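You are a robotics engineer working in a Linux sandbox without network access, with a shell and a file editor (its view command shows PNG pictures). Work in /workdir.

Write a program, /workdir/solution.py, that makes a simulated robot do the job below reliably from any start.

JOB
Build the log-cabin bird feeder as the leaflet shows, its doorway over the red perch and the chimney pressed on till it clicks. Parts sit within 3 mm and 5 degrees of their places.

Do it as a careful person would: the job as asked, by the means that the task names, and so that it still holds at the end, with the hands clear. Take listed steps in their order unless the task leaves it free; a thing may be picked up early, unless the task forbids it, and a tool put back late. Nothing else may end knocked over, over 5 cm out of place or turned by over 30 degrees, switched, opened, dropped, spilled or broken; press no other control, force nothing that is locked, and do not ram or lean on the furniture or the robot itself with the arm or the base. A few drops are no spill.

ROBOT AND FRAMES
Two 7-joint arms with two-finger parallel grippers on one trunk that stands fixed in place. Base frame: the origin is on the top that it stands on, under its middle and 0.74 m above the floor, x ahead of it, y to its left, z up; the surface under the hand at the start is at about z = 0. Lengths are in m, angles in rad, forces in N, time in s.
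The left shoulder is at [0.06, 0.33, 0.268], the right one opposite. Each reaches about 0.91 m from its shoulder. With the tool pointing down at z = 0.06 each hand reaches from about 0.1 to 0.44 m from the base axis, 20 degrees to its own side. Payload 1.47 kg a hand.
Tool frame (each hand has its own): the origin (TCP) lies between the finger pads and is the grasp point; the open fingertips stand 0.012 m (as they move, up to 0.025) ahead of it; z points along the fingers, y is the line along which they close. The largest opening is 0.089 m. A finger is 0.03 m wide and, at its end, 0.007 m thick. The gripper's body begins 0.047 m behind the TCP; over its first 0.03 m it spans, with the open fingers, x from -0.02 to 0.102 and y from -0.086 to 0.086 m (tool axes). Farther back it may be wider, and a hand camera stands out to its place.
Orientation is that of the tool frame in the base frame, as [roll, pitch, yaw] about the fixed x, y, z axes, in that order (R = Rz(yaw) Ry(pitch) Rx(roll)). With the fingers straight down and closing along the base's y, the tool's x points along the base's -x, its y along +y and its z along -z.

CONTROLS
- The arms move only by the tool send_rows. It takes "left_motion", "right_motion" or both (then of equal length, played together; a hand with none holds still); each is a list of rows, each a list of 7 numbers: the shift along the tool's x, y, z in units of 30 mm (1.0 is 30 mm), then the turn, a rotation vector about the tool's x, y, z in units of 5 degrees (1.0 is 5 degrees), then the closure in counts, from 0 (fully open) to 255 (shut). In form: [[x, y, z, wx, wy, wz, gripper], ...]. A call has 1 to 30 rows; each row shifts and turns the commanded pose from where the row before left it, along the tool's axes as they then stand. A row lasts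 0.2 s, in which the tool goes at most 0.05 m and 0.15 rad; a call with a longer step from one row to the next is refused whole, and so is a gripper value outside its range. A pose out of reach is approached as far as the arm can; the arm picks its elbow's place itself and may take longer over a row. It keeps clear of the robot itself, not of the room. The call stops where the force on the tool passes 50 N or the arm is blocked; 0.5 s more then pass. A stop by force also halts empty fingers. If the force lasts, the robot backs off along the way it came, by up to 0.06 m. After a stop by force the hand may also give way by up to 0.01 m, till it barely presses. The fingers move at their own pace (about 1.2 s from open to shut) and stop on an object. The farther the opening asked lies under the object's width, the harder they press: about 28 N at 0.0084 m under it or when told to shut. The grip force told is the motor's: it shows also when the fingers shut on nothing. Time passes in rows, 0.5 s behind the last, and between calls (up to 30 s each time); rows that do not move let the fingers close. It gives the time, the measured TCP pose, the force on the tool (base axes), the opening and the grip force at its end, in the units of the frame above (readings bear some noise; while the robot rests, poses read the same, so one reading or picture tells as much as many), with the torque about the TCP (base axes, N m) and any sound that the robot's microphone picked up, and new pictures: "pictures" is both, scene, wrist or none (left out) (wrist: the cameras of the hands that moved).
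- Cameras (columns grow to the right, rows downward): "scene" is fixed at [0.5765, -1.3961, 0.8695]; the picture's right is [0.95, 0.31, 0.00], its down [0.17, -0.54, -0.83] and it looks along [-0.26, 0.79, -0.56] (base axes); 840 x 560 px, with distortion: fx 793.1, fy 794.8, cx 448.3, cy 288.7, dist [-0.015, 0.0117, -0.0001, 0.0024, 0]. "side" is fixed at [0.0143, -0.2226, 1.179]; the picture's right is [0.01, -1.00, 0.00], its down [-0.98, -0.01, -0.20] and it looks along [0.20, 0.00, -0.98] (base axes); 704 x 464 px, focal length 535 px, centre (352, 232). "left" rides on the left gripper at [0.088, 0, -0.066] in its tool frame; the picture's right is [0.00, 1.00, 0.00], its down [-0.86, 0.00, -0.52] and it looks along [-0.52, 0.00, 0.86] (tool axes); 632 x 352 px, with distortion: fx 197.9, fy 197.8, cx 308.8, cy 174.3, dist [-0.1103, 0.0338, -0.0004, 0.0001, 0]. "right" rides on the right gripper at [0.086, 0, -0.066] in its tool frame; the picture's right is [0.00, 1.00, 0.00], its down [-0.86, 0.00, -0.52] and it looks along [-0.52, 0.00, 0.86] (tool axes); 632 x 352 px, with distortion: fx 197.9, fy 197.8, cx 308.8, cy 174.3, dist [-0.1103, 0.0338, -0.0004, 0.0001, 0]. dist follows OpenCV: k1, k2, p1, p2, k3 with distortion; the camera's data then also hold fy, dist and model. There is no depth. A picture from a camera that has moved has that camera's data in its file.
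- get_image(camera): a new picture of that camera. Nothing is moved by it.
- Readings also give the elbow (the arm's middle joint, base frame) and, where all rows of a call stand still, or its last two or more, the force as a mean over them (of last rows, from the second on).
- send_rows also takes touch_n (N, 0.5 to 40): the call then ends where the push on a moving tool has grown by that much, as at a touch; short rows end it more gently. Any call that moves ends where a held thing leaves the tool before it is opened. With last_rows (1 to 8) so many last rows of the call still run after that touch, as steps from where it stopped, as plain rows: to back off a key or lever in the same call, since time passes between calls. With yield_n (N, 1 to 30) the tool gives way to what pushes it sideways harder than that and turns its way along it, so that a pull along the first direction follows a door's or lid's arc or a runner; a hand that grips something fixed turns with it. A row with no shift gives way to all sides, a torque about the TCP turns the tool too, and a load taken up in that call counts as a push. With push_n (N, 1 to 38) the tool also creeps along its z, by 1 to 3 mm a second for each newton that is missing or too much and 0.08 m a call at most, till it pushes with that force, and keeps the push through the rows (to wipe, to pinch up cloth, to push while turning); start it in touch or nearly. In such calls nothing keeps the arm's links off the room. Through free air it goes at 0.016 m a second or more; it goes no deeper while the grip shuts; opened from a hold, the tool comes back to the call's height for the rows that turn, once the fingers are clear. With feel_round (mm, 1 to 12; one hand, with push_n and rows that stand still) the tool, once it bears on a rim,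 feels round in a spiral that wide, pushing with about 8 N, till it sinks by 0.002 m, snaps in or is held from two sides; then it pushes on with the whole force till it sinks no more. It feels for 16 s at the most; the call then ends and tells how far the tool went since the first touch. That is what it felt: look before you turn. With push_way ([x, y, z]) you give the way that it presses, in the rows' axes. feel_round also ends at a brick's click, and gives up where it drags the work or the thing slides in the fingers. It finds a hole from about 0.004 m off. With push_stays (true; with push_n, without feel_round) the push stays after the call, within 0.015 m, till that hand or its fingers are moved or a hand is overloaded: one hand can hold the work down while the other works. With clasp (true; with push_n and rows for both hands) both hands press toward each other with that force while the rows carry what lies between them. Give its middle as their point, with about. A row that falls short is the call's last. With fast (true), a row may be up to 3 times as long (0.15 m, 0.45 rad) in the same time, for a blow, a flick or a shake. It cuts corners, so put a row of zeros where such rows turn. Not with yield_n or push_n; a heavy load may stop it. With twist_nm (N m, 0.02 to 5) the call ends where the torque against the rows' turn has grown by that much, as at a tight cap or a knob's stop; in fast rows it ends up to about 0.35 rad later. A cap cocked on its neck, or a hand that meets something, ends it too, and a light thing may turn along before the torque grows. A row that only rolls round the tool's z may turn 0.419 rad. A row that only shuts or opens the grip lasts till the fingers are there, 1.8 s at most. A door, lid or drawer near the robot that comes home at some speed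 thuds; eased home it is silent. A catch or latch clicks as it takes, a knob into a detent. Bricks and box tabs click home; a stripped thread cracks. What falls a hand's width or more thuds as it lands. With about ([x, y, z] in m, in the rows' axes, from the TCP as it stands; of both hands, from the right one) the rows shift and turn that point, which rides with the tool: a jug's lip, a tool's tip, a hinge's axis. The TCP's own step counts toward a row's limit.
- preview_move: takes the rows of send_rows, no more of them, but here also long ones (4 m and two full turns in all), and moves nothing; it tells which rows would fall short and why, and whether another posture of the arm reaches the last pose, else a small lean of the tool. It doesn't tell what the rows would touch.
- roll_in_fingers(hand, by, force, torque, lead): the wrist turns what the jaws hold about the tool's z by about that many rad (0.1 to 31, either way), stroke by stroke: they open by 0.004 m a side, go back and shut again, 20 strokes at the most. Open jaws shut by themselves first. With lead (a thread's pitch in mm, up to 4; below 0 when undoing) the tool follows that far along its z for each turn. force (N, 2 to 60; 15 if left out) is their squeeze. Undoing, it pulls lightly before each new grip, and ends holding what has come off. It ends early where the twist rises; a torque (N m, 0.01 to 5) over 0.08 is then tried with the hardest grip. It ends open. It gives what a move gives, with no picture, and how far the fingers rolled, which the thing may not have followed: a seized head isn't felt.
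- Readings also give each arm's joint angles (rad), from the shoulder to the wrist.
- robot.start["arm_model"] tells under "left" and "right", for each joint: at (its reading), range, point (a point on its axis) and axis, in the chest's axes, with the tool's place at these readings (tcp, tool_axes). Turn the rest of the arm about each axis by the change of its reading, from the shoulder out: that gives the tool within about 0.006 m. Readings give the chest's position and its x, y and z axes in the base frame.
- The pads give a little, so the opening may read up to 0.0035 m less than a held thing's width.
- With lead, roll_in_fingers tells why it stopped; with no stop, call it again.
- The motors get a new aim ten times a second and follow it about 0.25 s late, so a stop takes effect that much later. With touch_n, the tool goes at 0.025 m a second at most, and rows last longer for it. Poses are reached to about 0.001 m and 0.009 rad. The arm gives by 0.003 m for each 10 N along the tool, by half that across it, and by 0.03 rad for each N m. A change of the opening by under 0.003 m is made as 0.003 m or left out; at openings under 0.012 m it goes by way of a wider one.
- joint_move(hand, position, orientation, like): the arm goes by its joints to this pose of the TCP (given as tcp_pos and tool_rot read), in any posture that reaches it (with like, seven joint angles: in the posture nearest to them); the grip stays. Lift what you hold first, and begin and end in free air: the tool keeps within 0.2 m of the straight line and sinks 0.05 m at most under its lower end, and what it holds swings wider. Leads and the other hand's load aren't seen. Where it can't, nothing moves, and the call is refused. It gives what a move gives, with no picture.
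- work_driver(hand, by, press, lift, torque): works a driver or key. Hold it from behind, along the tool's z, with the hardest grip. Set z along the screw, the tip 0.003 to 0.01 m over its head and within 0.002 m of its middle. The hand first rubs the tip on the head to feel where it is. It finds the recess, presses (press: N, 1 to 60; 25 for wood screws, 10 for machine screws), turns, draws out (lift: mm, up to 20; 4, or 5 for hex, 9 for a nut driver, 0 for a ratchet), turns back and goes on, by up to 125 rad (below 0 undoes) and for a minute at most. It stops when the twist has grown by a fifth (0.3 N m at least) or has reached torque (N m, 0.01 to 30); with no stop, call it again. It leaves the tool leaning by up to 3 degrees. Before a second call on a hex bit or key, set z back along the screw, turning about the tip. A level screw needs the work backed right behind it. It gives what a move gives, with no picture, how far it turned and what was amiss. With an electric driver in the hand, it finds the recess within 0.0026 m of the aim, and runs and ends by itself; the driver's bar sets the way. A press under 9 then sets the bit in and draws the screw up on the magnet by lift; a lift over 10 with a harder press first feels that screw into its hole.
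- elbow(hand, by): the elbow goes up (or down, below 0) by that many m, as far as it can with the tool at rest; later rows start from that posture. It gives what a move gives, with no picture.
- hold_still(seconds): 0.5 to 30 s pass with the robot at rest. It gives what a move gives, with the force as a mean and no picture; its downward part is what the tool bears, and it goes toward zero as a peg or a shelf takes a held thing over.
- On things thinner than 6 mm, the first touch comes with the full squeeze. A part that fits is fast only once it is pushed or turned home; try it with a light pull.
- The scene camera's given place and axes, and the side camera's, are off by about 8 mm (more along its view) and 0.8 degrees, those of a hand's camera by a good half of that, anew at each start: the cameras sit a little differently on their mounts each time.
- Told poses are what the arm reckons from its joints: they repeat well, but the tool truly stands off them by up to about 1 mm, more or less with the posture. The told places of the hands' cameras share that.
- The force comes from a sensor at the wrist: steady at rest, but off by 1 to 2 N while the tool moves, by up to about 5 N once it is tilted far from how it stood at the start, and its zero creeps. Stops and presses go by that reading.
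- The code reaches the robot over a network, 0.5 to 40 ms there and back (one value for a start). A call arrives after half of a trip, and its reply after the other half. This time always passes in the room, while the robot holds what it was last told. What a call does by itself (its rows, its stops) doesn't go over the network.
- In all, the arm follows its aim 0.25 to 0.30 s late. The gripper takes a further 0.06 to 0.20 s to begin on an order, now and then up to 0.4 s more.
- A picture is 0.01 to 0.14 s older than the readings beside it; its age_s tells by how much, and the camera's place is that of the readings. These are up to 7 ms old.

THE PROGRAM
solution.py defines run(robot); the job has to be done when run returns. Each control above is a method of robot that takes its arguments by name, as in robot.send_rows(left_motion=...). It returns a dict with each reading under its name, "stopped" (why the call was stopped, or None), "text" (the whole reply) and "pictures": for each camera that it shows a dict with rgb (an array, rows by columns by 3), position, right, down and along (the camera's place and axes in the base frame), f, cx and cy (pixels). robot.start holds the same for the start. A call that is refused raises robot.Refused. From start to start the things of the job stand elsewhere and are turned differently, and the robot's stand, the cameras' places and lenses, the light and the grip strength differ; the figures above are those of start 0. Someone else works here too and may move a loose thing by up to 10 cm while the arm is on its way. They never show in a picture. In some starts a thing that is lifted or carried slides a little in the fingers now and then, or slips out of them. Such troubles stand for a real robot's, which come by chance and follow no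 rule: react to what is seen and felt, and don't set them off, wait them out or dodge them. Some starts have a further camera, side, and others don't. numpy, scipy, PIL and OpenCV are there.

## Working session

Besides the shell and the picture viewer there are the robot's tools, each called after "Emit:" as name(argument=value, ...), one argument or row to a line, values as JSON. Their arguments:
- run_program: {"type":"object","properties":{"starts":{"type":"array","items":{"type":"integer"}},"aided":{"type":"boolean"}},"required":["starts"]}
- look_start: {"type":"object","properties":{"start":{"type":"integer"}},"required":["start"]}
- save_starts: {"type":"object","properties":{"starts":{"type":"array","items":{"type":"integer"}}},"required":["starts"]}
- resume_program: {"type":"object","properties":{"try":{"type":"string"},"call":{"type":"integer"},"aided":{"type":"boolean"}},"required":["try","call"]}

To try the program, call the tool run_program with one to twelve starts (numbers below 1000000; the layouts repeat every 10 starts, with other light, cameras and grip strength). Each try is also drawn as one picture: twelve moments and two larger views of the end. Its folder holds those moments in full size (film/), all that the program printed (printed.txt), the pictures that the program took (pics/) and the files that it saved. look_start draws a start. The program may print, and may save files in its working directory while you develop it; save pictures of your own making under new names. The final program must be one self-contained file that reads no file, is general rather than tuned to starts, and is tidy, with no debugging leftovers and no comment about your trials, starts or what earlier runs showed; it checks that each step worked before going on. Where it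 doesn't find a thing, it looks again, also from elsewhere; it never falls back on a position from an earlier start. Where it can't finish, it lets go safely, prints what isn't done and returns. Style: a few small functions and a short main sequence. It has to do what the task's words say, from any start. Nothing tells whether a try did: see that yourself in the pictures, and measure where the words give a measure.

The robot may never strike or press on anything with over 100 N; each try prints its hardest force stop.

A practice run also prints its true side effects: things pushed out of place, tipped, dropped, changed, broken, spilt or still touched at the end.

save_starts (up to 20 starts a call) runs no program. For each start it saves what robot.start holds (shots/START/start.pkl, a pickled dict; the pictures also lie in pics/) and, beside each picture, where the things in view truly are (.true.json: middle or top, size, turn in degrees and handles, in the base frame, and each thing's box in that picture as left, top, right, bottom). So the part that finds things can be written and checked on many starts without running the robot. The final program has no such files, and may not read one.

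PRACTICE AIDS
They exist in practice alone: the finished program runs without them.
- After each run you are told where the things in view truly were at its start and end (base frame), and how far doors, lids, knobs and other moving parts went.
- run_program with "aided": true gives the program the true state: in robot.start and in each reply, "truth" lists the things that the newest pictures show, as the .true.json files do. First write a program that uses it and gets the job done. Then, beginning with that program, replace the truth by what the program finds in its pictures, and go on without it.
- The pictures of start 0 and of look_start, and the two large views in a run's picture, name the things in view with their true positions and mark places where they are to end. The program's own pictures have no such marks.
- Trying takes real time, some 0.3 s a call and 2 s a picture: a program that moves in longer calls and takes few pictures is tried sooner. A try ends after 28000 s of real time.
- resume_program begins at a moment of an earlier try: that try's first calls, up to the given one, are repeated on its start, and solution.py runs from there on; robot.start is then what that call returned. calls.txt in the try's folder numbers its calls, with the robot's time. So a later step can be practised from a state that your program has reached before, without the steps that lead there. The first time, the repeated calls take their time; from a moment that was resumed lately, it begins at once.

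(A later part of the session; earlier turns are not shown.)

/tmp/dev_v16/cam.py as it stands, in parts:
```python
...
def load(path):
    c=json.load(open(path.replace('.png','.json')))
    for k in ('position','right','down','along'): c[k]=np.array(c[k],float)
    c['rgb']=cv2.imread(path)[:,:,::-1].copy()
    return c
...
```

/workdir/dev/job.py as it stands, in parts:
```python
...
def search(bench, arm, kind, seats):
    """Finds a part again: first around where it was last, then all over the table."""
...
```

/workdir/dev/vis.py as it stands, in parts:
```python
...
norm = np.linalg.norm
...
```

```bash
cd /workdir/dev; sed -n 420,620p job.py; cat trace.py; cat jt.py; python3 jt.py 021 0 25; python3 jt.py 020 0 25
```

```text
    for force in forces:
        before, left = left, arm.creep(raised(goal, -0.004), force) - 0.004
        if left < 0.0015 or before - left < 0.001:
            break
    return left


def work_in(arm, goal):
    """Lowers the load to the goal; tells whether it got there.

    Where it catches, it is tried a little to all sides; where it only drags on the pegs, it is pushed harder."""
    free = PEG_TOP - 0.01 - (goal @ arm.load.pose)[2, 3] if arm.load.kind is not CUP else 0
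    left = sink(arm, goal)
    for nudge in NUDGES:
        if left < max(free, 0.003):
            break
        TRACE("nudge", np.array(nudge), left)  # DEV
        beside = flat(*apply(flat(0, 0, 0, yaw_of(goal)), (*nudge, 0))) @ goal
        arm.move(raised(arm.aim, 0.003), raised(beside, left + 0.003))
        left = sink(arm, beside)
    if 0.003 <= left < free:
        TRACE("firm", left)  # DEV
        left = sink(arm, raised(arm.aim, goal[2, 3] - arm.aim[2, 3]), (12, 14, 16, 16))
    return left < 0.003


def release(bench, arm):
    """Lets go of the load and rises clear of it; a leaning hand first draws back from under it."""
    back = arm.aim @ frame((0, 0, -0.03 * (abs(arm.aim[2, 1]) > 0.2)))
    clear = raised(back, max(0.06, bench.above(arm, back)[2, 3] - back[2, 3]))
    arm.set_gap(arm.width + RELEASE_ROOM)
    arm.move(back, clear)


def put(bench, arm, seats):
    """Brings the load to one of the seats and lets go of it there; gives that seat, or None."""
    arm.move(bench.above(arm, arm.aim))
    choice = easiest_seat(bench, arm, arm.load, arm.width, seats)
    for _ in range(3 if choice else 0):
        _, _, seat, turned = choice
        if not bench.travel(arm, bench.above(arm, bench.floor @ turned @ inv(arm.load.pose))):
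            break
        view = arm.look()
        measure_load(arm, view)
        measure_building(bench, [view])
        goal = bench.floor @ turned @ inv(arm.load.pose)
        arm.move(raised(goal, max(0, bench.above(arm, goal, 0.006)[2, 3] - goal[2, 3])))
        if work_in(arm, goal):
            TRACE("seated", inv(bench.floor @ turned) @ arm.pose @ arm.load.pose)  # DEV
            release(bench, arm)
            return seat
        TRACE("miss", arm.pose[2, 3] - goal[2, 3])  # DEV
    return None


def set_down(bench, arm):
    """Sets the load down as upright as can be, on the nearest free piece of table where it is easy to take again."""
    arm.move(bench.above(arm, arm.aim))
    load, (_, attitude) = arm.load, best_attitude(arm.load, arm.width)
    spots = box(np.arange(0.1, 0.5, 0.02), np.arange(-0.8, 0.3, 0.02), yaw_of(arm.aim) + np.radians(np.arange(-135, 181, 45)))
    outward = norm(spots[:, :2] - arm.shoulder, axis=1)
    spots = spots[(outward > 0.27) & (outward < 0.55)]
    for x, y, heading in sorted(spots, key=lambda spot: norm((spot - (*arm.aim[:2, 3], yaw_of(arm.aim))) * (1, 1, 0.05))):
        goal = flat(x, y, 0, heading) @ attitude
        part = Part(load.kind, goal @ load.pose)
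        if bench.unknown(part.points) == 0 and clearance(load.kind.shape, part.pose, bench.obstacles()) > 0.04 \
                and bench.awkwardness(raised(goal, 0.001), arm.width + RELEASE_ROOM) < 0.3 and arm.reaches(*bench.way(arm, goal)):
            TRACE("setdown", load.kind, part.pose, arm.angles(goal).round(3))  # DEV
            bench.travel(arm, raised(goal, 0.06))
            sink(arm, goal, (3, 4))
            release(bench, arm)
            bench.lost = part.place
            return
    raise Trouble(f"there is no free spot for the {load.kind.name}")


def check_seat(bench, arm, kind, seat):
    """Makes sure by sight that the part has stayed in its seat."""
    view, place = arm.look(bench.building), bench.floor @ seat
    pose = fit([view], kind.shape, place, sliding(0.003, 0.03))
    TRACE("check", kind, inv(place) @ pose, support([view], kind.shape, pose))  # DEV
    if support([view], kind.shape, pose)[0] > 0.4 and sits(bench, Part(kind, pose), seat):
        bench.seated.append(Part(kind, seat))
        del view.blockers[1:]
        measure_building(bench, [view])
    else:
        bench.lost = place[:2, 3]


def press_chimney(bench, arm):
    """Presses on the chimney with the shut fingertips, ever harder, till it clicks."""
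    top = tool(*apply(bench.building[-1].pose, (0, 0, CHIMNEY_TOP + fingertip(0))), HANDY_HEADING)
    bench.travel(arm, raised(top, 0.025))
    arm.set_gap(0)
    arm.creep(raised(top, -0.005), 3)
    for force in (12, 22, 30, 38, 38):
        if not arm.heard_snap:
            arm.send([[0] * 6 + [arm.closure]] * 10, push_n=force)
    arm.aim = arm.pose
    arm.move(raised(top, 0.05))
    if not arm.heard_snap:
        raise Trouble("the chimney did not click")


# ---------------------------------------------------------------- the job

def along_x(course):
    return [flat(0, y, PLATE_TOP + course * COURSE) for y in (PEG_Y, -PEG_Y)]


def along_y(course, *xs):
    return [flat(x, 0, PLATE_TOP + course * COURSE, np.pi / 2) for x in xs]


ROOF_SEAT = 0.126
STEPS = (  # the leaflet's order: the part, the hand for it, and its seats in the floor's frame
    (CUP, "left", [flat(0, 0, PLATE_TOP)]),
    (LONG_LOG, "left", along_y(0, -PEG_X, PEG_X)),
    (SHORT_LOG, "right", along_x(1)),
    (BLOCK, "left", [flat(-PEG_X, 0) @ seat for seat in along_x(2)[::-1]]),
    (LONG_LOG, "left", along_y(2, PEG_X)),
    (SHORT_LOG, "right", along_x(3)),
    (LONG_LOG, "left", along_y(4, -PEG_X, PEG_X)),
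    (GABLE, "right", along_x(5)),
    (ROOF, "right", [flat(0, 0, ROOF_SEAT, np.pi / 2)]),
    (CHIMNEY, "left", [flat(0, 0, ROOF_SEAT + RIDGE_TOP)]),
)


def try_part(bench, arm, kind, seats):
    """Takes one part to a seat or, if it lies awkwardly, a step nearer to that."""
    bench.straighten(arm)
    fallen = [part for part in bench.spare(kind) if not part.stands]
    if fallen and kind in (LONG_LOG, SHORT_LOG) and roll_flat(bench, arm, fallen[0]):
        return
    if rescue(bench, arm, fallen[0], seats) if fallen else take(bench, arm, kind, seats[:1]):
        seat = put(bench, arm, seats if fallen else seats[:1])
        if seat is None:
            set_down(bench, arm)
        else:
            check_seat(bench, arm, kind, seat)


def do_step(bench, arm, kind, seats):
    """Fills the seats of one step of the leaflet."""
    for _ in range(16):
        if bench.lost is None and not bench.spare(kind):
            survey(bench, arm, [kind])
            bench.lost = None if bench.spare(kind) else arm.pose[:2, 3]
        if bench.lost is not None:
            search(bench, arm, kind, seats)
        try:
            if bench.empty(seats):
                TRACE("step", kind, bench.empty(seats)[0])  # DEV
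                try_part(bench, arm, kind, bench.empty(seats))
        except Dropped:
            TRACE("DROPPED")  # DEV
            bench.lost = arm.pose[:2, 3]
            arm.set_gap(arm.width + RELEASE_ROOM)
        if not bench.empty(seats):
            return
    raise Trouble(f"the {kind.name} would not go into its place")


def build(bench):
    find_floor(bench)
    for side in ("left", "right"):
        calibrate(bench, bench.use(side))
        survey(bench, bench.arms[side], [kind for kind, hand_for_it, seats in STEPS for _ in seats if hand_for_it == side])
    for kind, side, seats in STEPS:
        do_step(bench, bench.use(side), kind, seats)
    press_chimney(bench, bench.arms["left"])


def let_go(bench):
    """Puts down whatever is still held: on a free spot or, failing that, gently on what lies below."""
    for arm in bench.arms.values():
        with suppress(Trouble, Dropped):
            if arm.load:
                set_down(bench, arm)
        with suppress(Dropped):
            if arm.load:
                arm.creep(raised(arm.aim, -arm.aim[2, 3]))
                release(bench, arm)


def run(robot):
    bench = Bench(robot)
    try:
        build(bench)
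    except (Trouble, robot.Refused) as trouble:
        missing = [kind.name for kind, _, seats in STEPS for _ in bench.empty(seats)]
        print(f"Not done: {trouble}. Not in place: {', '.join(missing) or 'nothing'}. The chimney is not pressed home.")
        let_go(bench)
    bench.park()


import pickle as _pickle, time as _time, traceback as _tb
_EVENTS, _LINES, _N = [], [], [0]
def _mm(pose):
    return f"{np.round(pose[:3,3]*1000,1).tolist()} {np.round(np.degrees(turn_of(pose)),1).tolist()}"
def _pp(p):
    return f"{p.kind.name}({p.pose[0,3]*1000:.0f},{p.pose[1,3]*1000:.0f},{p.pose[2,3]*1000:.0f},{np.degrees(yaw_of(p.pose)):.0f})"
def _fmt(a):
    if isinstance(a, np.ndarray) and a.shape == (4, 4): return _mm(a)
    if isinstance(a, Part): return _pp(a)
    if isinstance(a, Kind): return a.name
    if isinstance(a, Arm): return a.side
    if isinstance(a, (list, tuple)): return "[" + " ".join(_fmt(x) for x in a) + "]"
    if isinstance(a, (float, np.floating)): return f"{a:.4f}"
    return str(a)
def TRACE(tag, *a):
    if tag == "send":
        arm, n, opt = a; r = arm.reply
        snd = [l for l in r["text"].splitlines() if not l.startswith(("left", "right", "time", "chest", "stopped"))]
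        _LINES.append(f"  {r['time']:.1f} {arm.side[0]} n{n} {opt or ''} p{np.round(arm.angles(arm.pose),4).tolist()} F{arm.read('wrist_force')} T{arm.read('torque')} gap {arm.gap} {arm.read('grasp_force')} {(r['stopped'] or '').replace('the force on the tool changed by as much as was asked; the commanded pose now lies on the row','TOUCH').replace('s line, as far along as the tool got','')} {snd or ''}")
        _EVENTS.append(("text", r["text"], [k for k in r]))
    elif tag == "preview":
        if "short" in a[1]: _LINES.append(f"  preview {a[0].tolist()} {a[1][20:200]}")
    elif tag == "off":
        _LINES[-1] += " off " + _mm(a[1])
    elif tag == "look":
        arm = a[0]
        _EVENTS.append(("look", dict(side=arm.side, pose=arm.pose, gap=arm.gap, mount=arm.mount, n=_N[0], parts=[(p.kind.name, p.pose) for p in a[1]])))
        _STATE["truth"] = (lambda t: t.get("things", []) if isinstance(t, dict) else t)(a[2].get("truth", []))
        _LINES.append(f"  look#{_N[0]} {arm.side}"); _N[0] += 1
    elif tag == "mount":
        _LINES.append(f"mount {a[0].side} {_mm(a[0].mount)} floor {_mm(a[1])} {_fmt(a[2])}")
        _EVENTS.append(("mount", a[0].side, a[0].mount, a[1]))
    elif tag == "search":
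        b = a[3]
        _LINES.append(f" search {a[0].name} {np.round(a[1],3).tolist()} views {a[2]}")
        _EVENTS.append(("search", _N[0], a[0].name, a[1], a[2], [(p.kind.name, p.pose) for p in b.building + b.loose], b.clear.copy()))
    elif tag == "seen":
        _LINES.append(f"  seen {_fmt(a[0])} n={len(a[1])}")
    else:
        _LINES.append(("" if tag == "step" else " ") + tag + " " + " ".join(_fmt(x) for x in a))
        _EVENTS.append((tag, _N[0] - 1, [x.name if isinstance(x, Kind) else (x.kind.name, x.pose) if isinstance(x, Part) else x for x in a if not isinstance(x, (Arm, list))]))
_SAB = dict(p=0.0, kinds=None, most=3)
_STATE = dict(rng=None, load=None, left=None, count=0, done=set())
def SABOTAGE(arm, rows, options):
    st = _STATE
    if not arm.load or not _SAB["p"]: return
    if st["rng"] is None:
        st["rng"] = np.random.default_rng(int(abs(arm.robot.start["pictures"]["scene"]["rgb"].astype(int).sum())))
    if st["load"] is not arm.load:
        st["load"], st["left"] = arm.load, None
        key = sum(e[0] == "check" for e in _EVENTS)
        if key not in st["done"] and st["count"] < _SAB["most"] and (not _SAB["kinds"] or arm.load.kind.name in _SAB["kinds"]) and st["rng"].random() < _SAB["p"]:
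            st["left"] = int(st["rng"].integers(*_SAB.get("rows", (1, 22))))
        st["done"].add(key)
    if st["left"] is None: return
    if st["left"] >= len(rows):
        st["left"] -= len(rows); return
    k, st["left"] = st["left"], None
    st["count"] += 1
    sent = [r[:6] + [r[6] if i < k else int(255 * (1 - (arm.width + 0.02) / OPEN))] for i, r in enumerate(rows[:k + 2])]
    if _SAB.get("lean"): sent[k:] = [[0, 0, 0, 1.3, 0, 0, 255]] * 4 + [[0, 0, 0, 0, 0, 0, int(255 * (1 - (arm.width + 0.03) / OPEN))], [0, 0, -1, 0, 0, 0, int(255 * (1 - (arm.width + 0.03) / OPEN))]]
    arm.reply = arm.robot.send_rows(**{f"{arm.side}_motion": sent})
    TRACE("send", arm, len(sent), "SABOTAGE")
    arm.aim, arm.load = arm.pose, None
    raise Dropped
def _exercise(robot):
    bench = Bench(robot); rng = np.random.default_rng(int(robot.start["pictures"]["scene"]["rgb"].astype(int).sum()))
    find_floor(bench)
    names = {k.name: k for k in LOOSE_KINDS}; sides = {k: s for k, s, _ in STEPS}
    for side in ("left", "right"):
        if any(sides[names[n]] == side for n in _SAB["toss"]):
            calibrate(bench, bench.use(side))
            survey(bench, bench.arms[side], [kind for kind, h, seats in STEPS for _ in seats if h == side])
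    for name in _SAB["toss"]:
        kind = names[name]; arm = bench.use(sides[kind]); seats = [s for k, _, s in STEPS if k is kind][0]
        TRACE("step", "TOSS", kind); bench.straighten(arm)
        try:
            while not take(bench, arm, kind, seats):
                if bench.lost is not None: search(bench, arm, kind, seats)
            log = "log" in name
            arm.move(raised(arm.aim, rng.uniform(0.02, 0.035) if log else rng.uniform(0.05, 0.11)))
            x, y, z, h, t, l = arm.angles(arm.aim)
            long = kind.period > 0
            arm.move(tool(x, y, z, h, t if long else rng.uniform(0.8, 1.25), rng.choice((-1, 1)) * (rng.uniform(0.7, 1.0) if log else rng.uniform(0.3, 0.6)) * long))
        except Dropped:
            TRACE("DROPPED")
        bench.lost = arm.pose[:2, 3]; arm.set_gap(arm.width + 0.025); arm.move(arm.aim @ frame((0, 0, -0.03)))
        for n in range(7):
            try:
                search(bench, arm, kind, seats)
                TRACE("truth", [(t["centre"], t.get("yaw"), t.get("tilt")) for t in _STATE.get("truth", []) if name in t["name"] and norm(np.array(t["centre"][:2]) - arm.pose[:2, 3]) < 0.15])
                fallen = [p for p in bench.spare(kind) if not p.stands]
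                if not fallen: print(name, "stands after", n); break
                bench.straighten(arm)
                if not (kind in (LONG_LOG, SHORT_LOG) and roll_flat(bench, arm, fallen[0])) and rescue(bench, arm, fallen[0], seats):
                    print(name, "kept"); set_down(bench, arm)
            except Dropped:
                TRACE("DROPPED"); bench.lost = arm.pose[:2, 3]; arm.set_gap(arm.width + RELEASE_ROOM)
            except Trouble as t:
                print(name, t); break
        else:
            print(name, "FAILED")
_run = run
def run(robot):
    t = _time.process_time()
    try:
        (_exercise if _SAB.get("toss") else _run)(robot)
    except Exception:
        _LINES.append(_tb.format_exc()); print(_tb.format_exc()[-200:])
    open("log.txt", "w").write("\n".join(_LINES) + "\n")
    _pickle.dump(_EVENTS, open("events.pkl", "wb"))
    print("cpu", round(_time.process_time() - t), "looks", _N[0])
import sys,re
from load import *
r=Run(sys.argv[1]); lo,hi=float(sys.argv[2]),float(sys.argv[3]); side=sys.argv[4] if len(sys.argv)>4 else 'left'
for t,keys in r.ev('text'):
    T=float(re.search(r'time: ([\d.]+)',t).group(1))
    if lo<=T<=hi:
        g=lambda k:re.search(side+'_'+k+r': (.*)',t).group(1)
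        print(T,g('tcp_pos'),g('tool_rot'),g('joint angles'),g('elbow'),(re.search('stopped.*',t) or [''])[0][:90] if 'stopped: None' not in t else '')
4.2 [0.46, -0.0518, 0.2203] [3.141, 0.0, -3.141] [0.644, 0.286, 0.134, 1.703, -0.042, 1.155, -2.353] [0.1618, 0.245, 0.5339] 
8.7 [0.2996, -0.1497, 0.28] [3.14, -0.302, -1.569] [0.848, 0.002, 0.206, 1.972, 0.188, 0.911, -0.611] [0.086, 0.2841, 0.561] 
11.2 [0.271, -0.2761, 0.2057] [-3.138, -0.216, -1.574] [1.012, 0.463, 0.25, 1.564, -0.051, 0.923, -0.323] [0.142, 0.1738, 0.5081] 
13.0 [0.3547, -0.3037, 0.189] [3.136, -0.203, -1.571] [0.99, 0.717, 0.187, 1.192, -0.035, 1.061, -0.436] [0.1789, 0.1311, 0.455] 
17.2 [0.3063, -0.3313, 0.1883] [3.135, -0.014, -0.096] [1.227, 1.173, -0.051, 0.33, 0.037, 1.628, 1.114] [0.1609, 0.0578, 0.3332] 
18.2 [0.3082, -0.3105, 0.1886] [3.136, -0.005, -0.08] [1.199, 1.377, -0.045, -0.065, 0.044, 1.82, 1.121] [0.1709, 0.0539, 0.273] 
19.4 [0.3108, -0.3075, 0.191] [-3.14, -0.012, 0.019] [1.197, 1.374, -0.052, -0.065, 0.04, 1.831, 1.216] [0.1708, 0.0541, 0.2742] 
21.1 [0.3111, -0.3065, 0.1909] [-3.14, -0.012, 0.01] [1.196, 1.379, -0.052, -0.075, 0.04, 1.834, 1.206] [0.1719, 0.054, 0.2731] 
24.6 [0.3116, -0.305, 0.1921] [-3.131, -0.016, 0.0] [1.196, 1.372, -0.054, -0.068, 0.037, 1.84, 1.196] [0.172, 0.054, 0.274] 
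4.2 [0.46, -0.0519, 0.2203] [3.141, 0.0, -3.141] [0.644, 0.286, 0.134, 1.703, -0.042, 1.155, -2.353] [0.1618, 0.245, 0.5339] 
8.8 [0.2999, -0.1498, 0.2801] [-3.141, -0.299, -1.574] [0.85, 0.005, 0.206, 1.969, 0.183, 0.915, -0.611] [0.087, 0.2831, 0.561] 
12.3 [0.2998, 0.2001, 0.2792] [3.14, 0.002, -1.572] [0.635, -0.726, -0.103, 2.505, -0.07, 1.363, -1.0] [-0.0621, 0.427, 0.522] 
15.7 [0.2999, 0.1998, 0.2793] [3.14, 0.002, -1.572] [0.635, -0.726, -0.103, 2.505, -0.07, 1.363, -1.0] [-0.0621, 0.427, 0.522] 
17.5 [0.3, 0.1998, 0.2793] [3.14, 0.0, -1.572] [0.635, -0.726, -0.103, 2.505, -0.07, 1.363, -1.0] [-0.0621, 0.427, 0.522] 
21.7 [0.3, 0.1998, 0.2793] [3.14, 0.002, -1.572] [0.635, -0.726, -0.103, 2.505, -0.07, 1.363, -1.0] [-0.0621, 0.427, 0.522] 
23.5 [0.3, 0.1998, 0.2793] [3.14, 0.002, -1.572] [0.635, -0.726, -0.103, 2.505, -0.07, 1.363, -1.0] [-0.0621, 0.427, 0.522] 
```

```bash
cd /workdir/dev; cat load.py; python3 - <<'E'
import pickle,glob,re,numpy as np
s=pickle.load(open('../shots/0/start.pkl','rb'))
print(s['arm_model']['left'])
from load import *
for d in sorted(glob.glob('../runs/01[56]*')):
    try: ev=pickle.load(open(d+'/events.pkl','rb'))
    except Exception as e: print(d,e); continue
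    for side in ('left','right'):
        L=[]
        for e in ev:
            if e[0]=='text':
                t=e[1]
                m=re.search(side+r'_joint angles: (.*)',t)
                if not m: continue
                q=eval(m.group(1)); p=eval(re.search(side+r'_tcp_pos: (.*)',t).group(1))
                L.append((q[3],p))
        L.sort(key=lambda a:a[0])
        out=[];seen=[]
        for q,p in L:
            if q<0.95 and all(np.linalg.norm(np.array(p)-s)>0.02 for s in seen): out.append((q,np.round(p,2).tolist())); seen.append(np.array(p))
        print(d[8:],side,out[:6])
E
python3 - <<'E'
import pickle
ev=pickle.load(open(__import__('glob').glob('/workdir/runs/021*/events.pkl')[0],'rb'))
T=[e for e in ev if e[0]=='text']
print(T[2][1]); print(T[5][1])
E
```

```text
from dbg import *
from job import *
import pickle,glob,json
KINDS={k.name:k for k in LOOSE_KINDS+(FLOOR,)}
class Run:
    def __init__(s,name):
        s.d=glob.glob(f'/workdir/runs/{name}*')[0]; s.E=pickle.load(open(s.d+'/events.pkl','rb'))
        s.looks=[e[1] for e in s.E if e[0]=='look']
        s.files=[f for f in sorted(glob.glob(s.d+'/pics/*.png'),key=lambda f:int(f.split('/')[-1].split('_')[0])) if '/000_' not in f]
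        s.files=s.files[-len(s.looks):]
        s.mount={e[1]:e[2] for e in s.E if e[0]=='mount'}; s.floor={e[1]:e[3] for e in s.E if e[0]=='mount'}
    def pic(s,n):
        p=json.load(open(s.files[n][:-3]+'json')); p['rgb']=cv2.imread(s.files[n])[:,:,::-1]; return p
    def view(s,n,parts=True):
        L=s.looks[n]
        b=[(hiding_hand(round(L['gap']*1000)),L['pose'],0.003)]+([(KINDS[k].shape,P,0.002) for k,P in L['parts']] if parts else [])
        return View(s.pic(n),s.mount.get(L['side'],np.eye(4)),b)
    def ev(s,tag): return [e[1:] for e in s.E if e[0]==tag]
def mm(P): return f"{np.round(P[:3,3]*1000,1).tolist()} {np.round(np.degrees(turn_of(P)),1).tolist()}"
{'at': [0.69412, 0.2693, 0.08116, 1.62822, -0.02374, 1.24477, -2.3623], 'range': [[-3.05433, 3.05433], [-2.02458, 2.05949], [-3.05433, 3.05433], [-0.05236, 3.15905], [-3.05433, 3.05433], [-1.65806, 3.10669], [-3.05433, 3.05433]], 'point': [[0.06, 0.33, 0.0], [0.06, 0.33, 0.0], [0.1199, 0.2801, 0.2825], [0.156, 0.2446, 0.2686], [0.4056, 0.0003, 0.2323], [0.4056, 0.0003, 0.2323], [0.4597, -0.0531, 0.1353]], 'axis': [[0.0, 0.0, -1.0], [0.6397, 0.7686, 0.0], [-0.2045, 0.1702, -0.964], [0.6977, 0.7161, -0.0216], [-0.6737, 0.6661, 0.3201], [0.7033, 0.7109, 0.0009], [-0.0008, -0.0004, 1.0]], 'slides': [False, False, False, False, False, False, False], 'tcp': [0.4598, -0.0531, -0.0145], 'tool_axes': [[-1.0, 0.0007, -0.0008], [0.0007, 1.0, 0.0004], [0.0008, 0.0004, -1.0]]}
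015_start20 left [(0.534, [0.31, -0.33, 0.19]), (0.792, [0.26, -0.33, 0.19]), (0.801, [0.31, -0.26, 0.3])]
015_start20 right []
015_start21 left [(0.443, [0.32, -0.33, 0.19]), (0.742, [0.31, -0.26, 0.31]), (0.846, [0.25, -0.33, 0.19])]
015_start21 right []
015_start22 left [(0.335, [0.3, -0.33, 0.19]), (0.805, [0.31, -0.26, 0.3]), (0.829, [0.25, -0.33, 0.19])]
015_start22 right []
015_start23 left [(0.524, [0.31, -0.33, 0.19]), (0.782, [0.26, -0.33, 0.19]), (0.84, [0.3, -0.26, 0.3])]
015_start23 right []
015_start24 left [(0.361, [0.3, -0.33, 0.19]), (0.801, [0.3, -0.26, 0.3]), (0.805, [0.26, -0.33, 0.19]), (0.949, [0.31, -0.26, 0.28])]
015_start24 right []
015_start25 left [(0.543, [0.3, -0.33, 0.19])]
015_start25 right []
015_start26 left [(0.367, [0.3, -0.33, 0.19]), (0.812, [0.25, -0.33, 0.19]), (0.932, [0.25, -0.33, 0.16])]
015_start26 right []
015_start27 left [(0.414, [0.31, -0.33, 0.19]), (0.761, [0.3, -0.26, 0.31]), (0.824, [0.25, -0.33, 0.19]), (0.908, [0.25, -0.33, 0.16])]
015_start27 right []
015_start28 left [(0.38, [0.31, -0.33, 0.19]), (0.763, [0.31, -0.26, 0.31]), (0.81, [0.25, -0.33, 0.19])]
015_start28 right []
015_start29 left [(0.433, [0.3, -0.33, 0.19]), (0.81, [0.3, -0.26, 0.31]), (0.817, [0.26, -0.33, 0.19]), (0.948, [0.25, -0.33, 0.14])]
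015_start29 right []
016_start25 left [(0.548, [0.3, -0.33, 0.19])]
016_start25 right []
016_start26 left [(0.264, [0.3, -0.33, 0.19]), (0.77, [0.26, -0.33, 0.19]), (0.84, [0.31, -0.26, 0.3])]
016_start26 right []
016_start29 left [(0.503, [0.3, -0.33, 0.19]), (0.752, [0.3, -0.26, 0.32]), (0.796, [0.25, -0.33, 0.19]), (0.913, [0.3, -0.26, 0.29])]
016_start29 right []
time: 11.2
left_tcp_pos: [0.271, -0.2761, 0.2057]
left_tool_rot: [-3.138, -0.216, -1.574]
left_wrist_force: [0.0, 0.1, -0.6]
left_torque: [-0.03, 0.01, 0.0]
left_finger_gap: 0.0889
left_grasp_force: 0.0
left_joint angles: [1.012, 0.463, 0.25, 1.564, -0.051, 0.923, -0.323]
left_elbow: [0.142, 0.1738, 0.5081]
left hand out of reach, approached as far as the arm can: row 7 (row 7: the arm would meet the other arm; short by 0.031 m and 0.017 rad)
right_tcp_pos: [0.2, -0.6504, 0.2798]
right_tool_rot: [3.142, 0.0, -1.571]
right_wrist_force: [0.2, -0.3, 0.0]
right_torque: [0.05, 0.02, 0.0]
right_finger_gap: 0.0889
right_grasp_force: 0.1
right_joint angles: [-1.15, -0.436, -0.007, 2.313, -0.003, 1.265, 0.415]
right_elbow: [0.028, -0.2601, 0.556]
left joints allow a turn about the tool's z of: [0.873, 0.0]
chest position: [0.0002, -0.0, 0.268]
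chest axes: [[1.0, -0.0001, 0.0], [0.0001, 1.0, 0.0], [0.0, 0.0, 1.0]]
time: 18.2
left_tcp_pos: [0.3082, -0.3105, 0.1886]
left_tool_rot: [3.136, -0.005, -0.08]
left_wrist_force: [0.1, -0.4, -1.1]
left_torque: [0.05, 0.01, -0.01]
left_finger_gap: 0.0889
left_grasp_force: 0.1
left_joint angles: [1.199, 1.377, -0.045, -0.065, 0.044, 1.82, 1.121]
left_elbow: [0.1709, 0.0539, 0.273]
left hand out of reach, approached as far as the arm can: row 2 (row 2: joint 4 at its end (1 is at the shoulder); short by 0.011 m and 0.0 rad)
right_tcp_pos: [0.2, -0.6504, 0.2798]
right_tool_rot: [3.142, 0.0, -1.571]
right_wrist_force: [0.2, -0.4, -0.1]
right_torque: [0.06, 0.03, 0.0]
right_finger_gap: 0.0889
right_grasp_force: 0.1
right_joint angles: [-1.15, -0.436, -0.007, 2.313, -0.003, 1.265, 0.415]
right_elbow: [0.029, -0.2611, 0.5559]
left joints allow a turn about the tool's z of: [4.014, -1.92]
chest position: [0.0002, -0.0, 0.268]
chest axes: [[1.0, 0.0, 0.0], [0.0, 1.0, 0.0], [0.0, 0.0, 1.0]]
```

```bash
cd /workdir/dev; python3 - <<'E'
import pickle,glob,re,numpy as np
for i in range(0,20):
    s=pickle.load(open(f'../shots/{i}/start.pkl','rb'))
    if i<10: print(i,s['chest position'],s['arm_model']['left']['point'][0],s['arm_model']['right']['point'][0],s['left_tcp_pos'],s['right_tcp_pos'])
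import collections
C=collections.Counter()
for d in sorted(glob.glob('../runs/01[5-9]*')+glob.glob('../runs/02*')):
    try: ev=pickle.load(open(d+'/events.pkl','rb'))
    except Exception as e: continue
    if '021' in d: continue
    for e in ev:
        if e[0]=='text':
            m=re.search(r'(left|right) hand out of reach.*?\(row \d+: (.*?);',e[1])
            if m:
                p=eval(re.search(m.group(1)+r'_tcp_pos: (.*)',e[1]).group(1))
                C[(m.group(1),m.group(2),tuple(np.round(np.array(p)/0.04)*0.04))]+=1
for k,v in C.most_common(30): print(v,k[0],k[1],np.round(k[2],2))
E
```

```text
0 [0.0, 0.0001, 0.268] [0.06, 0.33, 0.0] [0.06, -0.33, 0.0] [0.4597, -0.0531, 0.2535] [0.0793, -0.7303, 0.3133]
1 [0.0001, -0.0, 0.2681] [0.06, 0.33, 0.0] [0.06, -0.33, 0.0] [0.4602, -0.0465, 0.221] [0.0679, -0.7304, 0.3046]
2 [0.0001, -0.0001, 0.2681] [0.06, 0.33, 0.0] [0.06, -0.33, 0.0] [0.4623, -0.019, 0.2493] [0.0683, -0.7304, 0.2579]
3 [0.0001, 0.0, 0.2682] [0.06, 0.33, 0.0] [0.06, -0.33, 0.0] [0.5099, -0.0322, 0.2668] [0.0686, -0.7302, 0.2922]
4 [0.0, -0.0, 0.268] [0.06, 0.33, 0.0] [0.06, -0.33, 0.0] [0.4621, -0.0225, 0.2798] [0.1862, -0.7101, 0.3062]
5 [0.0001, -0.0, 0.268] [0.06, 0.33, 0.0] [0.06, -0.33, 0.0] [0.4628, -0.0039, 0.3504] [0.081, -0.7303, 0.2502]
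6 [0.0002, 0.0002, 0.268] [0.06, 0.33, 0.0] [0.06, -0.33, 0.0] [0.4588, -0.0565, 0.2593] [0.3748, -0.498, 0.3511]
7 [0.0001, 0.0002, 0.2681] [0.06, 0.33, 0.0] [0.06, -0.33, 0.0] [0.3853, -0.0685, 0.3441] [0.1854, -0.71, 0.3486]
8 [0.0002, -0.0, 0.268] [0.06, 0.33, 0.0] [0.06, -0.33, 0.0] [0.46, -0.0519, 0.2204] [0.0812, -0.7296, 0.2999]
9 [0.0001, -0.0, 0.2681] [0.06, 0.33, 0.0] [0.06, -0.33, 0.0] [0.5002, -0.0185, 0.247] [0.0678, -0.7307, 0.351]
12 left the arm would meet the other arm [ 0.28 -0.28  0.2 ]
7 left the arm is stretched [ 0.32 -0.32  0.2 ]
1 left joint 2, 4 at its end (1 is at the shoulder) [0.28 0.28 0.08]
1 left the arm would meet the robot's body [0.24 0.12 0.12]
1 left the arm would meet the robot's body [0.36 0.24 0.12]
1 right the arm would meet the robot's body [ 0.2  -0.48  0.04]
```

```bash
cd /workdir/dev; cat vis.py
```

```text
"""Builds the log-cabin bird feeder with two arms, guided by the hand cameras and the wrist force."""
import re
from contextlib import suppress
from copy import copy
from dataclasses import dataclass
from functools import cached_property, lru_cache
from itertools import islice, product

import cv2
import numpy as np
from scipy.ndimage import distance_transform_edt, gaussian_filter, map_coordinates
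from scipy.spatial import ConvexHull
from scipy.spatial.transform import Rotation


# ---------------------------------------------------------------- frames

def frame(shift=(0, 0, 0), turn=(0, 0, 0)):
    """A 4 x 4 pose from a shift and a rotation vector."""
    pose = np.eye(4)
    pose[:3, :3] = Rotation.from_rotvec(turn).as_matrix()
    pose[:3, 3] = shift
    return pose


def flat(x, y, z=0.0, yaw=0.0):
    return frame((x, y, z), (0, 0, yaw))


def apply(pose, points):
    return np.asarray(points) @ pose[:3, :3].T + pose[:3, 3]


def yaw_of(pose):
    return np.arctan2(pose[1, 0], pose[0, 0])


def turn_of(pose):
    return Rotation.from_matrix(pose[:3, :3]).as_rotvec()


inv = np.linalg.inv
norm = np.linalg.norm


# ---------------------------------------------------------------- shapes

def box(xs, ys, zs):
    return np.array([(x, y, z) for x in xs for y in ys for z in zs])


def prism(section, xs):
    """A section in (y, z), drawn out along x."""
    return np.array([(x, y, z) for x in xs for y, z in section])


def round_body(x, y, *rims):
    """An upright round body through its rims, each (radius, z)."""
    angles = np.linspace(0, 2 * np.pi, 20, endpoint=False)
    return np.array([(x + r * np.cos(a), y + r * np.sin(a), z) for r, z in rims for a in angles])


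class Shape:
    """Convex solids, with points along their edges to be matched with a picture's edges."""

    def __init__(self, *solids, spacing=0.004):
        self.solids, self.planes, rows = solids, [], []
        for corners in solids:
            hull = ConvexHull(corners)
            self.planes.append(np.unique(hull.equations.round(6), axis=0))
            normals = hull.equations[:, :3]
            for i, neighbours in enumerate(hull.neighbors):
                for k, j in enumerate(neighbours):
                    if j > i and normals[i] @ normals[j] < 0.9999:
                        a, b = corners[np.delete(hull.simplices[i], k)]
                        count = max(1, round(norm(b - a) / spacing))
                        for share in (np.arange(count) + 0.5) / count:
                            rows.append((a + share * (b - a), (b - a) / count, normals[i], normals[j]))
        self.points, self.along, self.face_a, self.face_b = np.array(rows).transpose(1, 0, 2)

    def crosswise(self):
        """The same shape with only those edges that tell where it lies along its x."""
        other, kept = copy(self), np.abs(self.along[:, 0]) < 0.95 * norm(self.along, axis=1)
        other.points, other.along, other.face_a, other.face_b = (
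            values[kept] for values in (self.points, self.along, self.face_a, self.face_b))
        return other

    def hides(self, eye, points, margin):
        """Which points have one of the solids, grown by margin, between them and the eye."""
        hidden = np.zeros(len(points), bool)
        for planes in self.planes:
            start = points @ planes[:, :3].T + planes[:, 3] - margin
            slope = (eye - points) @ planes[:, :3].T
            cross = -start / np.where(np.abs(slope) < 1e-12, 1e-12, slope)
            enter = np.where(slope < 0, cross, 0).max(axis=1)
            leave = np.where(slope >= 0, cross, 1).min(axis=1)
            hidden |= np.maximum(enter, 0) < np.minimum(leave, 1)
        return hidden

    def distance(self, points):
        """How far each point is at least from the shape; below zero inside it."""
        return np.min([(points @ planes[:, :3].T + planes[:, 3]).max(1) for planes in self.planes], axis=0)

    def visible_edges(self, eye):
        """Edge points that lie on the outline or on a sharp crease, seen from the eye."""
        to_eye = eye - self.points
        a, b = (self.face_a * to_eye).sum(1) > 0, (self.face_b * to_eye).sum(1) > 0
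        sharp = (self.face_a * self.face_b).sum(1) < 0.5
        chosen = np.flatnonzero((a != b) | (a & b & sharp))
        return chosen[~self.hides(eye, self.points[chosen], -0.0002)]


# ---------------------------------------------------------------- pictures

# Ranges of warmth, greenness and lightness.
TINTS = {
    "table": ((-0.4, 0.15), (-0.06, 0.06), (-1.2, 1.0)),
    "orange": ((0.72, 1.8), (0.03, 0.25), (-0.6, 1.0)),
    "brown": ((0.55, 1.6), (-0.14, -0.015), (-1.2, 0.1)),
    "red": ((0.65, 3.0), (-0.9, -0.2), (-2.5, 0.6)),
    "seeds": ((0.35, 0.85), (-0.04, 0.1), (-1.6, -0.15)),
    "white": ((0.2, 0.5), (-0.05, 0.05), (0.15, 1.5)),
    "beige": ((0.45, 0.75), (0.0, 0.1), (-0.6, 0.6)),
    "green": ((0.1, 0.9), (0.11, 0.5), (-2.0, 0.3)),
    "metal": ((0.2, 1.0), (-0.15, 0.1), (-1.6, 1.5)),
}


class View:
    """One picture, with the camera's pose and the things known to stand in front of it."""

    def __init__(self, picture, mount=np.eye(4), blockers=()):
        self.rgb = cv2.GaussianBlur(picture["rgb"].astype(np.float32), (0, 0), 0.7)
        axes = np.array([picture[k] for k in ("right", "down", "along")]).T
        self.told = frame(picture["position"], Rotation.from_matrix(axes).as_rotvec())
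        self.pose = self.told @ mount
        self.focal = np.array([picture["f"], picture.get("fy", picture["f"])])
        self.centre = np.array([picture["cx"], picture["cy"]])
        self.dist = picture.get("dist", np.zeros(5))
        self.blockers, self.tint_maps = list(blockers), {}

    def project(self, points, pose=None):
        local = apply(inv(self.pose if pose is None else pose), points)
        x, y = np.moveaxis(np.clip(local[..., :2] / np.maximum(local[..., 2:], 1e-3), -3, 3), -1, 0)
        k1, k2, p1, p2, k3 = self.dist
        r2 = x * x + y * y
        gain = 1 + r2 * (k1 + r2 * (k2 + r2 * k3))
        bent = (x * gain + 2 * p1 * x * y + p2 * (r2 + 2 * x * x), y * gain + p1 * (r2 + 2 * y * y) + 2 * p2 * x * y)
        return np.stack(bent, -1) * self.focal + self.centre

    def shows(self, points, border=4):
        pixels = self.project(points)
        shown = ((pixels > border) & (pixels < np.array(self.rgb.shape[1::-1]) - 1 - border)).all(-1)
        for shape, pose, margin in self.blockers:
            back = inv(pose)
            shown &= ~shape.hides(apply(back, self.pose[:3, 3]), apply(back, points), margin)
        return shown

    @cached_property
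    def tints(self):
        """Each pixel's warmth, greenness and lightness, against those of the blue table top."""
        spots = box(np.arange(0.1, 0.5, 0.01), np.arange(-0.8, 0.35, 0.01), [0])
        seen = self.colours(self.project(spots[self.shows(spots)])) + 4
        blueness = seen[:, 2] / seen[:, 0]
        table = np.median(seen[blueness >= np.percentile(blueness, 70)], axis=0)
        red, green, blue = np.moveaxis(np.log((self.rgb + 4) / table), -1, 0)
        return np.stack([red - blue, green - (red + blue) / 2, (red + green + blue) / 3], -1)

    def likeness(self, tints, points):
        """How well the picture has that tint, or one of several, where it shows the points; from 0 to 1."""
        if tints not in self.tint_maps:
            ranges = np.array([TINTS[tint] for tint in np.atleast_1d(tints)])[:, None, None]
            beyond = np.maximum(np.maximum(ranges[..., 0] - self.tints, self.tints - ranges[..., 1]), 0) / (0.1, 0.035, 0.2)
            self.tint_maps[tints] = np.pad(np.exp(-(beyond ** 2).sum(-1)).max(0), 1)
        fits = self.tint_maps[tints]
        column, row = np.moveaxis(np.rint(self.project(points)).astype(int), -1, 0)
        return fits[np.clip(row + 1, 0, fits.shape[0] - 1), np.clip(column + 1, 0, fits.shape[1] - 1)]

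    def colours(self, pixels):
        where = [pixels[..., 1], pixels[..., 0]]
        return np.stack([map_coordinates(self.rgb[..., c], where, order=1, mode="nearest") for c in range(3)], -1)


STEP = 0.25


def edge_strength(view, pixels, normals, reach):
    """How sharply the colour changes at each quarter pixel along the normals."""
    offsets = np.arange(-reach - 3 * STEP, reach + 3.5 * STEP, STEP)
    line = pixels[:, None] + offsets[:, None] * normals[:, None]
    side = normals[:, None, ::-1] * (1, -1)
    profile = sum(view.colours(line + k * side) for k in (-1, 0, 1)) / 3
    change = norm(profile[:, 6:] - profile[:, :-6], axis=-1)
    return offsets[3:-3], change / (profile.mean((1, 2))[:, None] + 60)


def match_edges(view, shape, pose, reach, sweep=0):
    """Pairs a shape's edge points with the picture's edges, after a common shift of up to sweep pixels.

    Gives the points, the pixels where they are seen, the edges' normals and a weight for each."""
    chosen = shape.visible_edges(apply(inv(pose), view.pose[:3, 3]))
    chosen = chosen[view.shows(apply(pose, shape.points[chosen]))]
    points = shape.points[chosen]
    if not len(points):
        return points, np.zeros((0, 2)), np.zeros((0, 2)), np.zeros(0)
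    pixels = view.project(apply(pose, points))
    ahead = (view.project(apply(pose, points + 0.01 * shape.along[chosen])) - pixels) * 100
    lengths = norm(ahead, axis=1) + 1e-9
    normals, room = ahead[:, ::-1] * (1, -1) / lengths[:, None], np.minimum(lengths / 3, 1)
    if sweep:
        offsets, strength = edge_strength(view, pixels, normals, 1.5 * sweep)
        shifts = np.mgrid[-sweep:sweep + 0.1, -sweep:sweep + 0.1].reshape(2, -1).T
        columns = np.rint((normals @ shifts.T - offsets[0]) / STEP).astype(int)
        total = room @ np.take_along_axis(np.minimum(strength, 0.3), columns, 1)
        pixels = pixels + shifts[total.argmax()]
    offsets, strength = edge_strength(view, pixels, normals, reach)
    left, middle, right = strength[:, :-2], strength[:, 1:-1], strength[:, 2:]
    peaks = middle * (middle >= left) * (middle > right) * np.exp(-(offsets[1:-1] / reach) ** 2)
    at = np.arange(len(points)), peaks.argmax(1)
    fine = 0.5 * (left[at] - right[at]) / np.minimum(left[at] - 2 * middle[at] + right[at], -1e-9)
    found = offsets[1:-1][at[1]] + STEP * np.clip(fine, -1, 1)
    weights = room * np.clip((middle[at] * (peaks[at] > 0) - 0.04) / 0.16, 0, 1)
    return points, pixels + found[:, None] * normals, normals, weights


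def edge_misses(view, match, pose, camera=None):
    points, pixels, normals, _ = match
    return ((view.project(apply(pose, points), camera) - pixels) * normals).sum(1)


def solve(misses, weights, spreads, start):
    """The offsets, each expected within its spread, that best remove the misses; outliers count little."""
    free = np.flatnonzero(spreads)
    x = np.array(start, float)
    for scale in (4, 2, 1, 0.7, 0.5, 0.5):
        miss = misses(x)
        slopes = np.array([(misses(x + 1e-5 * np.eye(len(x))[k]) - miss) / 1e-5 for k in free]).T
        trust = weights / (1 + (miss / scale) ** 2)
        prior = np.asarray(spreads)[free] ** -2.0
        x[free] -= np.linalg.solve(slopes.T @ (trust[:, None] * slopes) + np.diag(prior),
                                   slopes.T @ (trust * miss) + prior * x[free])
    return x


def support(views, shape, pose):
    """The share of a shape's edge points that lie on an edge in the pictures, and how many are in view."""
    good = []
    for view in views:
        match = match_edges(view, shape, pose, 2.0)
        good.extend((np.abs(edge_misses(view, match, pose)) < 1.0) & (match[3] > 0.02))
    return (np.mean(good) if good else 0.0), len(good)


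def fit(views, shape, guess, spreads, sweep=3, axes=None):
    """Moves a shape from the guess till its edges lie on those of the pictures.

    The spreads tell how far it may shift and turn in the given axes, else in its own."""
    axes = guess if axes is None else axes
    within = inv(axes) @ guess

    def moved(x):
        return axes @ frame(x[:3], x[3:]) @ within

    def misses(x):
        return np.concatenate([edge_misses(view, match, moved(x)) for view, match in zip(views, matches)])

    x = np.zeros(6)
    for reach in (4, 3, 2, 1.5):
        matches = [match_edges(view, shape, moved(x), reach, sweep) for view in views]
        x, sweep = solve(misses, np.concatenate([match[3] for match in matches]), spreads, x), 0
    return moved(x)


def fit_mount(views, shape, guess):
    """Finds how a hand camera truly sits on its mount, and a shape's pose, from several views of it."""
    def moved(x):
        return guess @ flat(x[6], x[7], 0, x[8])

    def misses(x):
        mount = frame(x[:3], x[3:6])
        return np.concatenate([edge_misses(view, match, moved(x), view.told @ mount)
                               for view, match in zip(views, matches)])

    x = np.zeros(9)
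    for reach, sweep in ((4, 16), (4, 8), (3, 3), (2, 0), (1.5, 0), (1.5, 0)):
        matches = [match_edges(view, shape, moved(x), reach, sweep) for view in views]
        x = solve(misses, np.concatenate([match[3] for match in matches]), [0.005] * 3 + [0.01] * 3 + [0.02, 0.02, 0.1], x)
        for view in views:
            view.pose = view.told @ frame(x[:3], x[3:6])
    return frame(x[:3], x[3:6]), moved(x)
```

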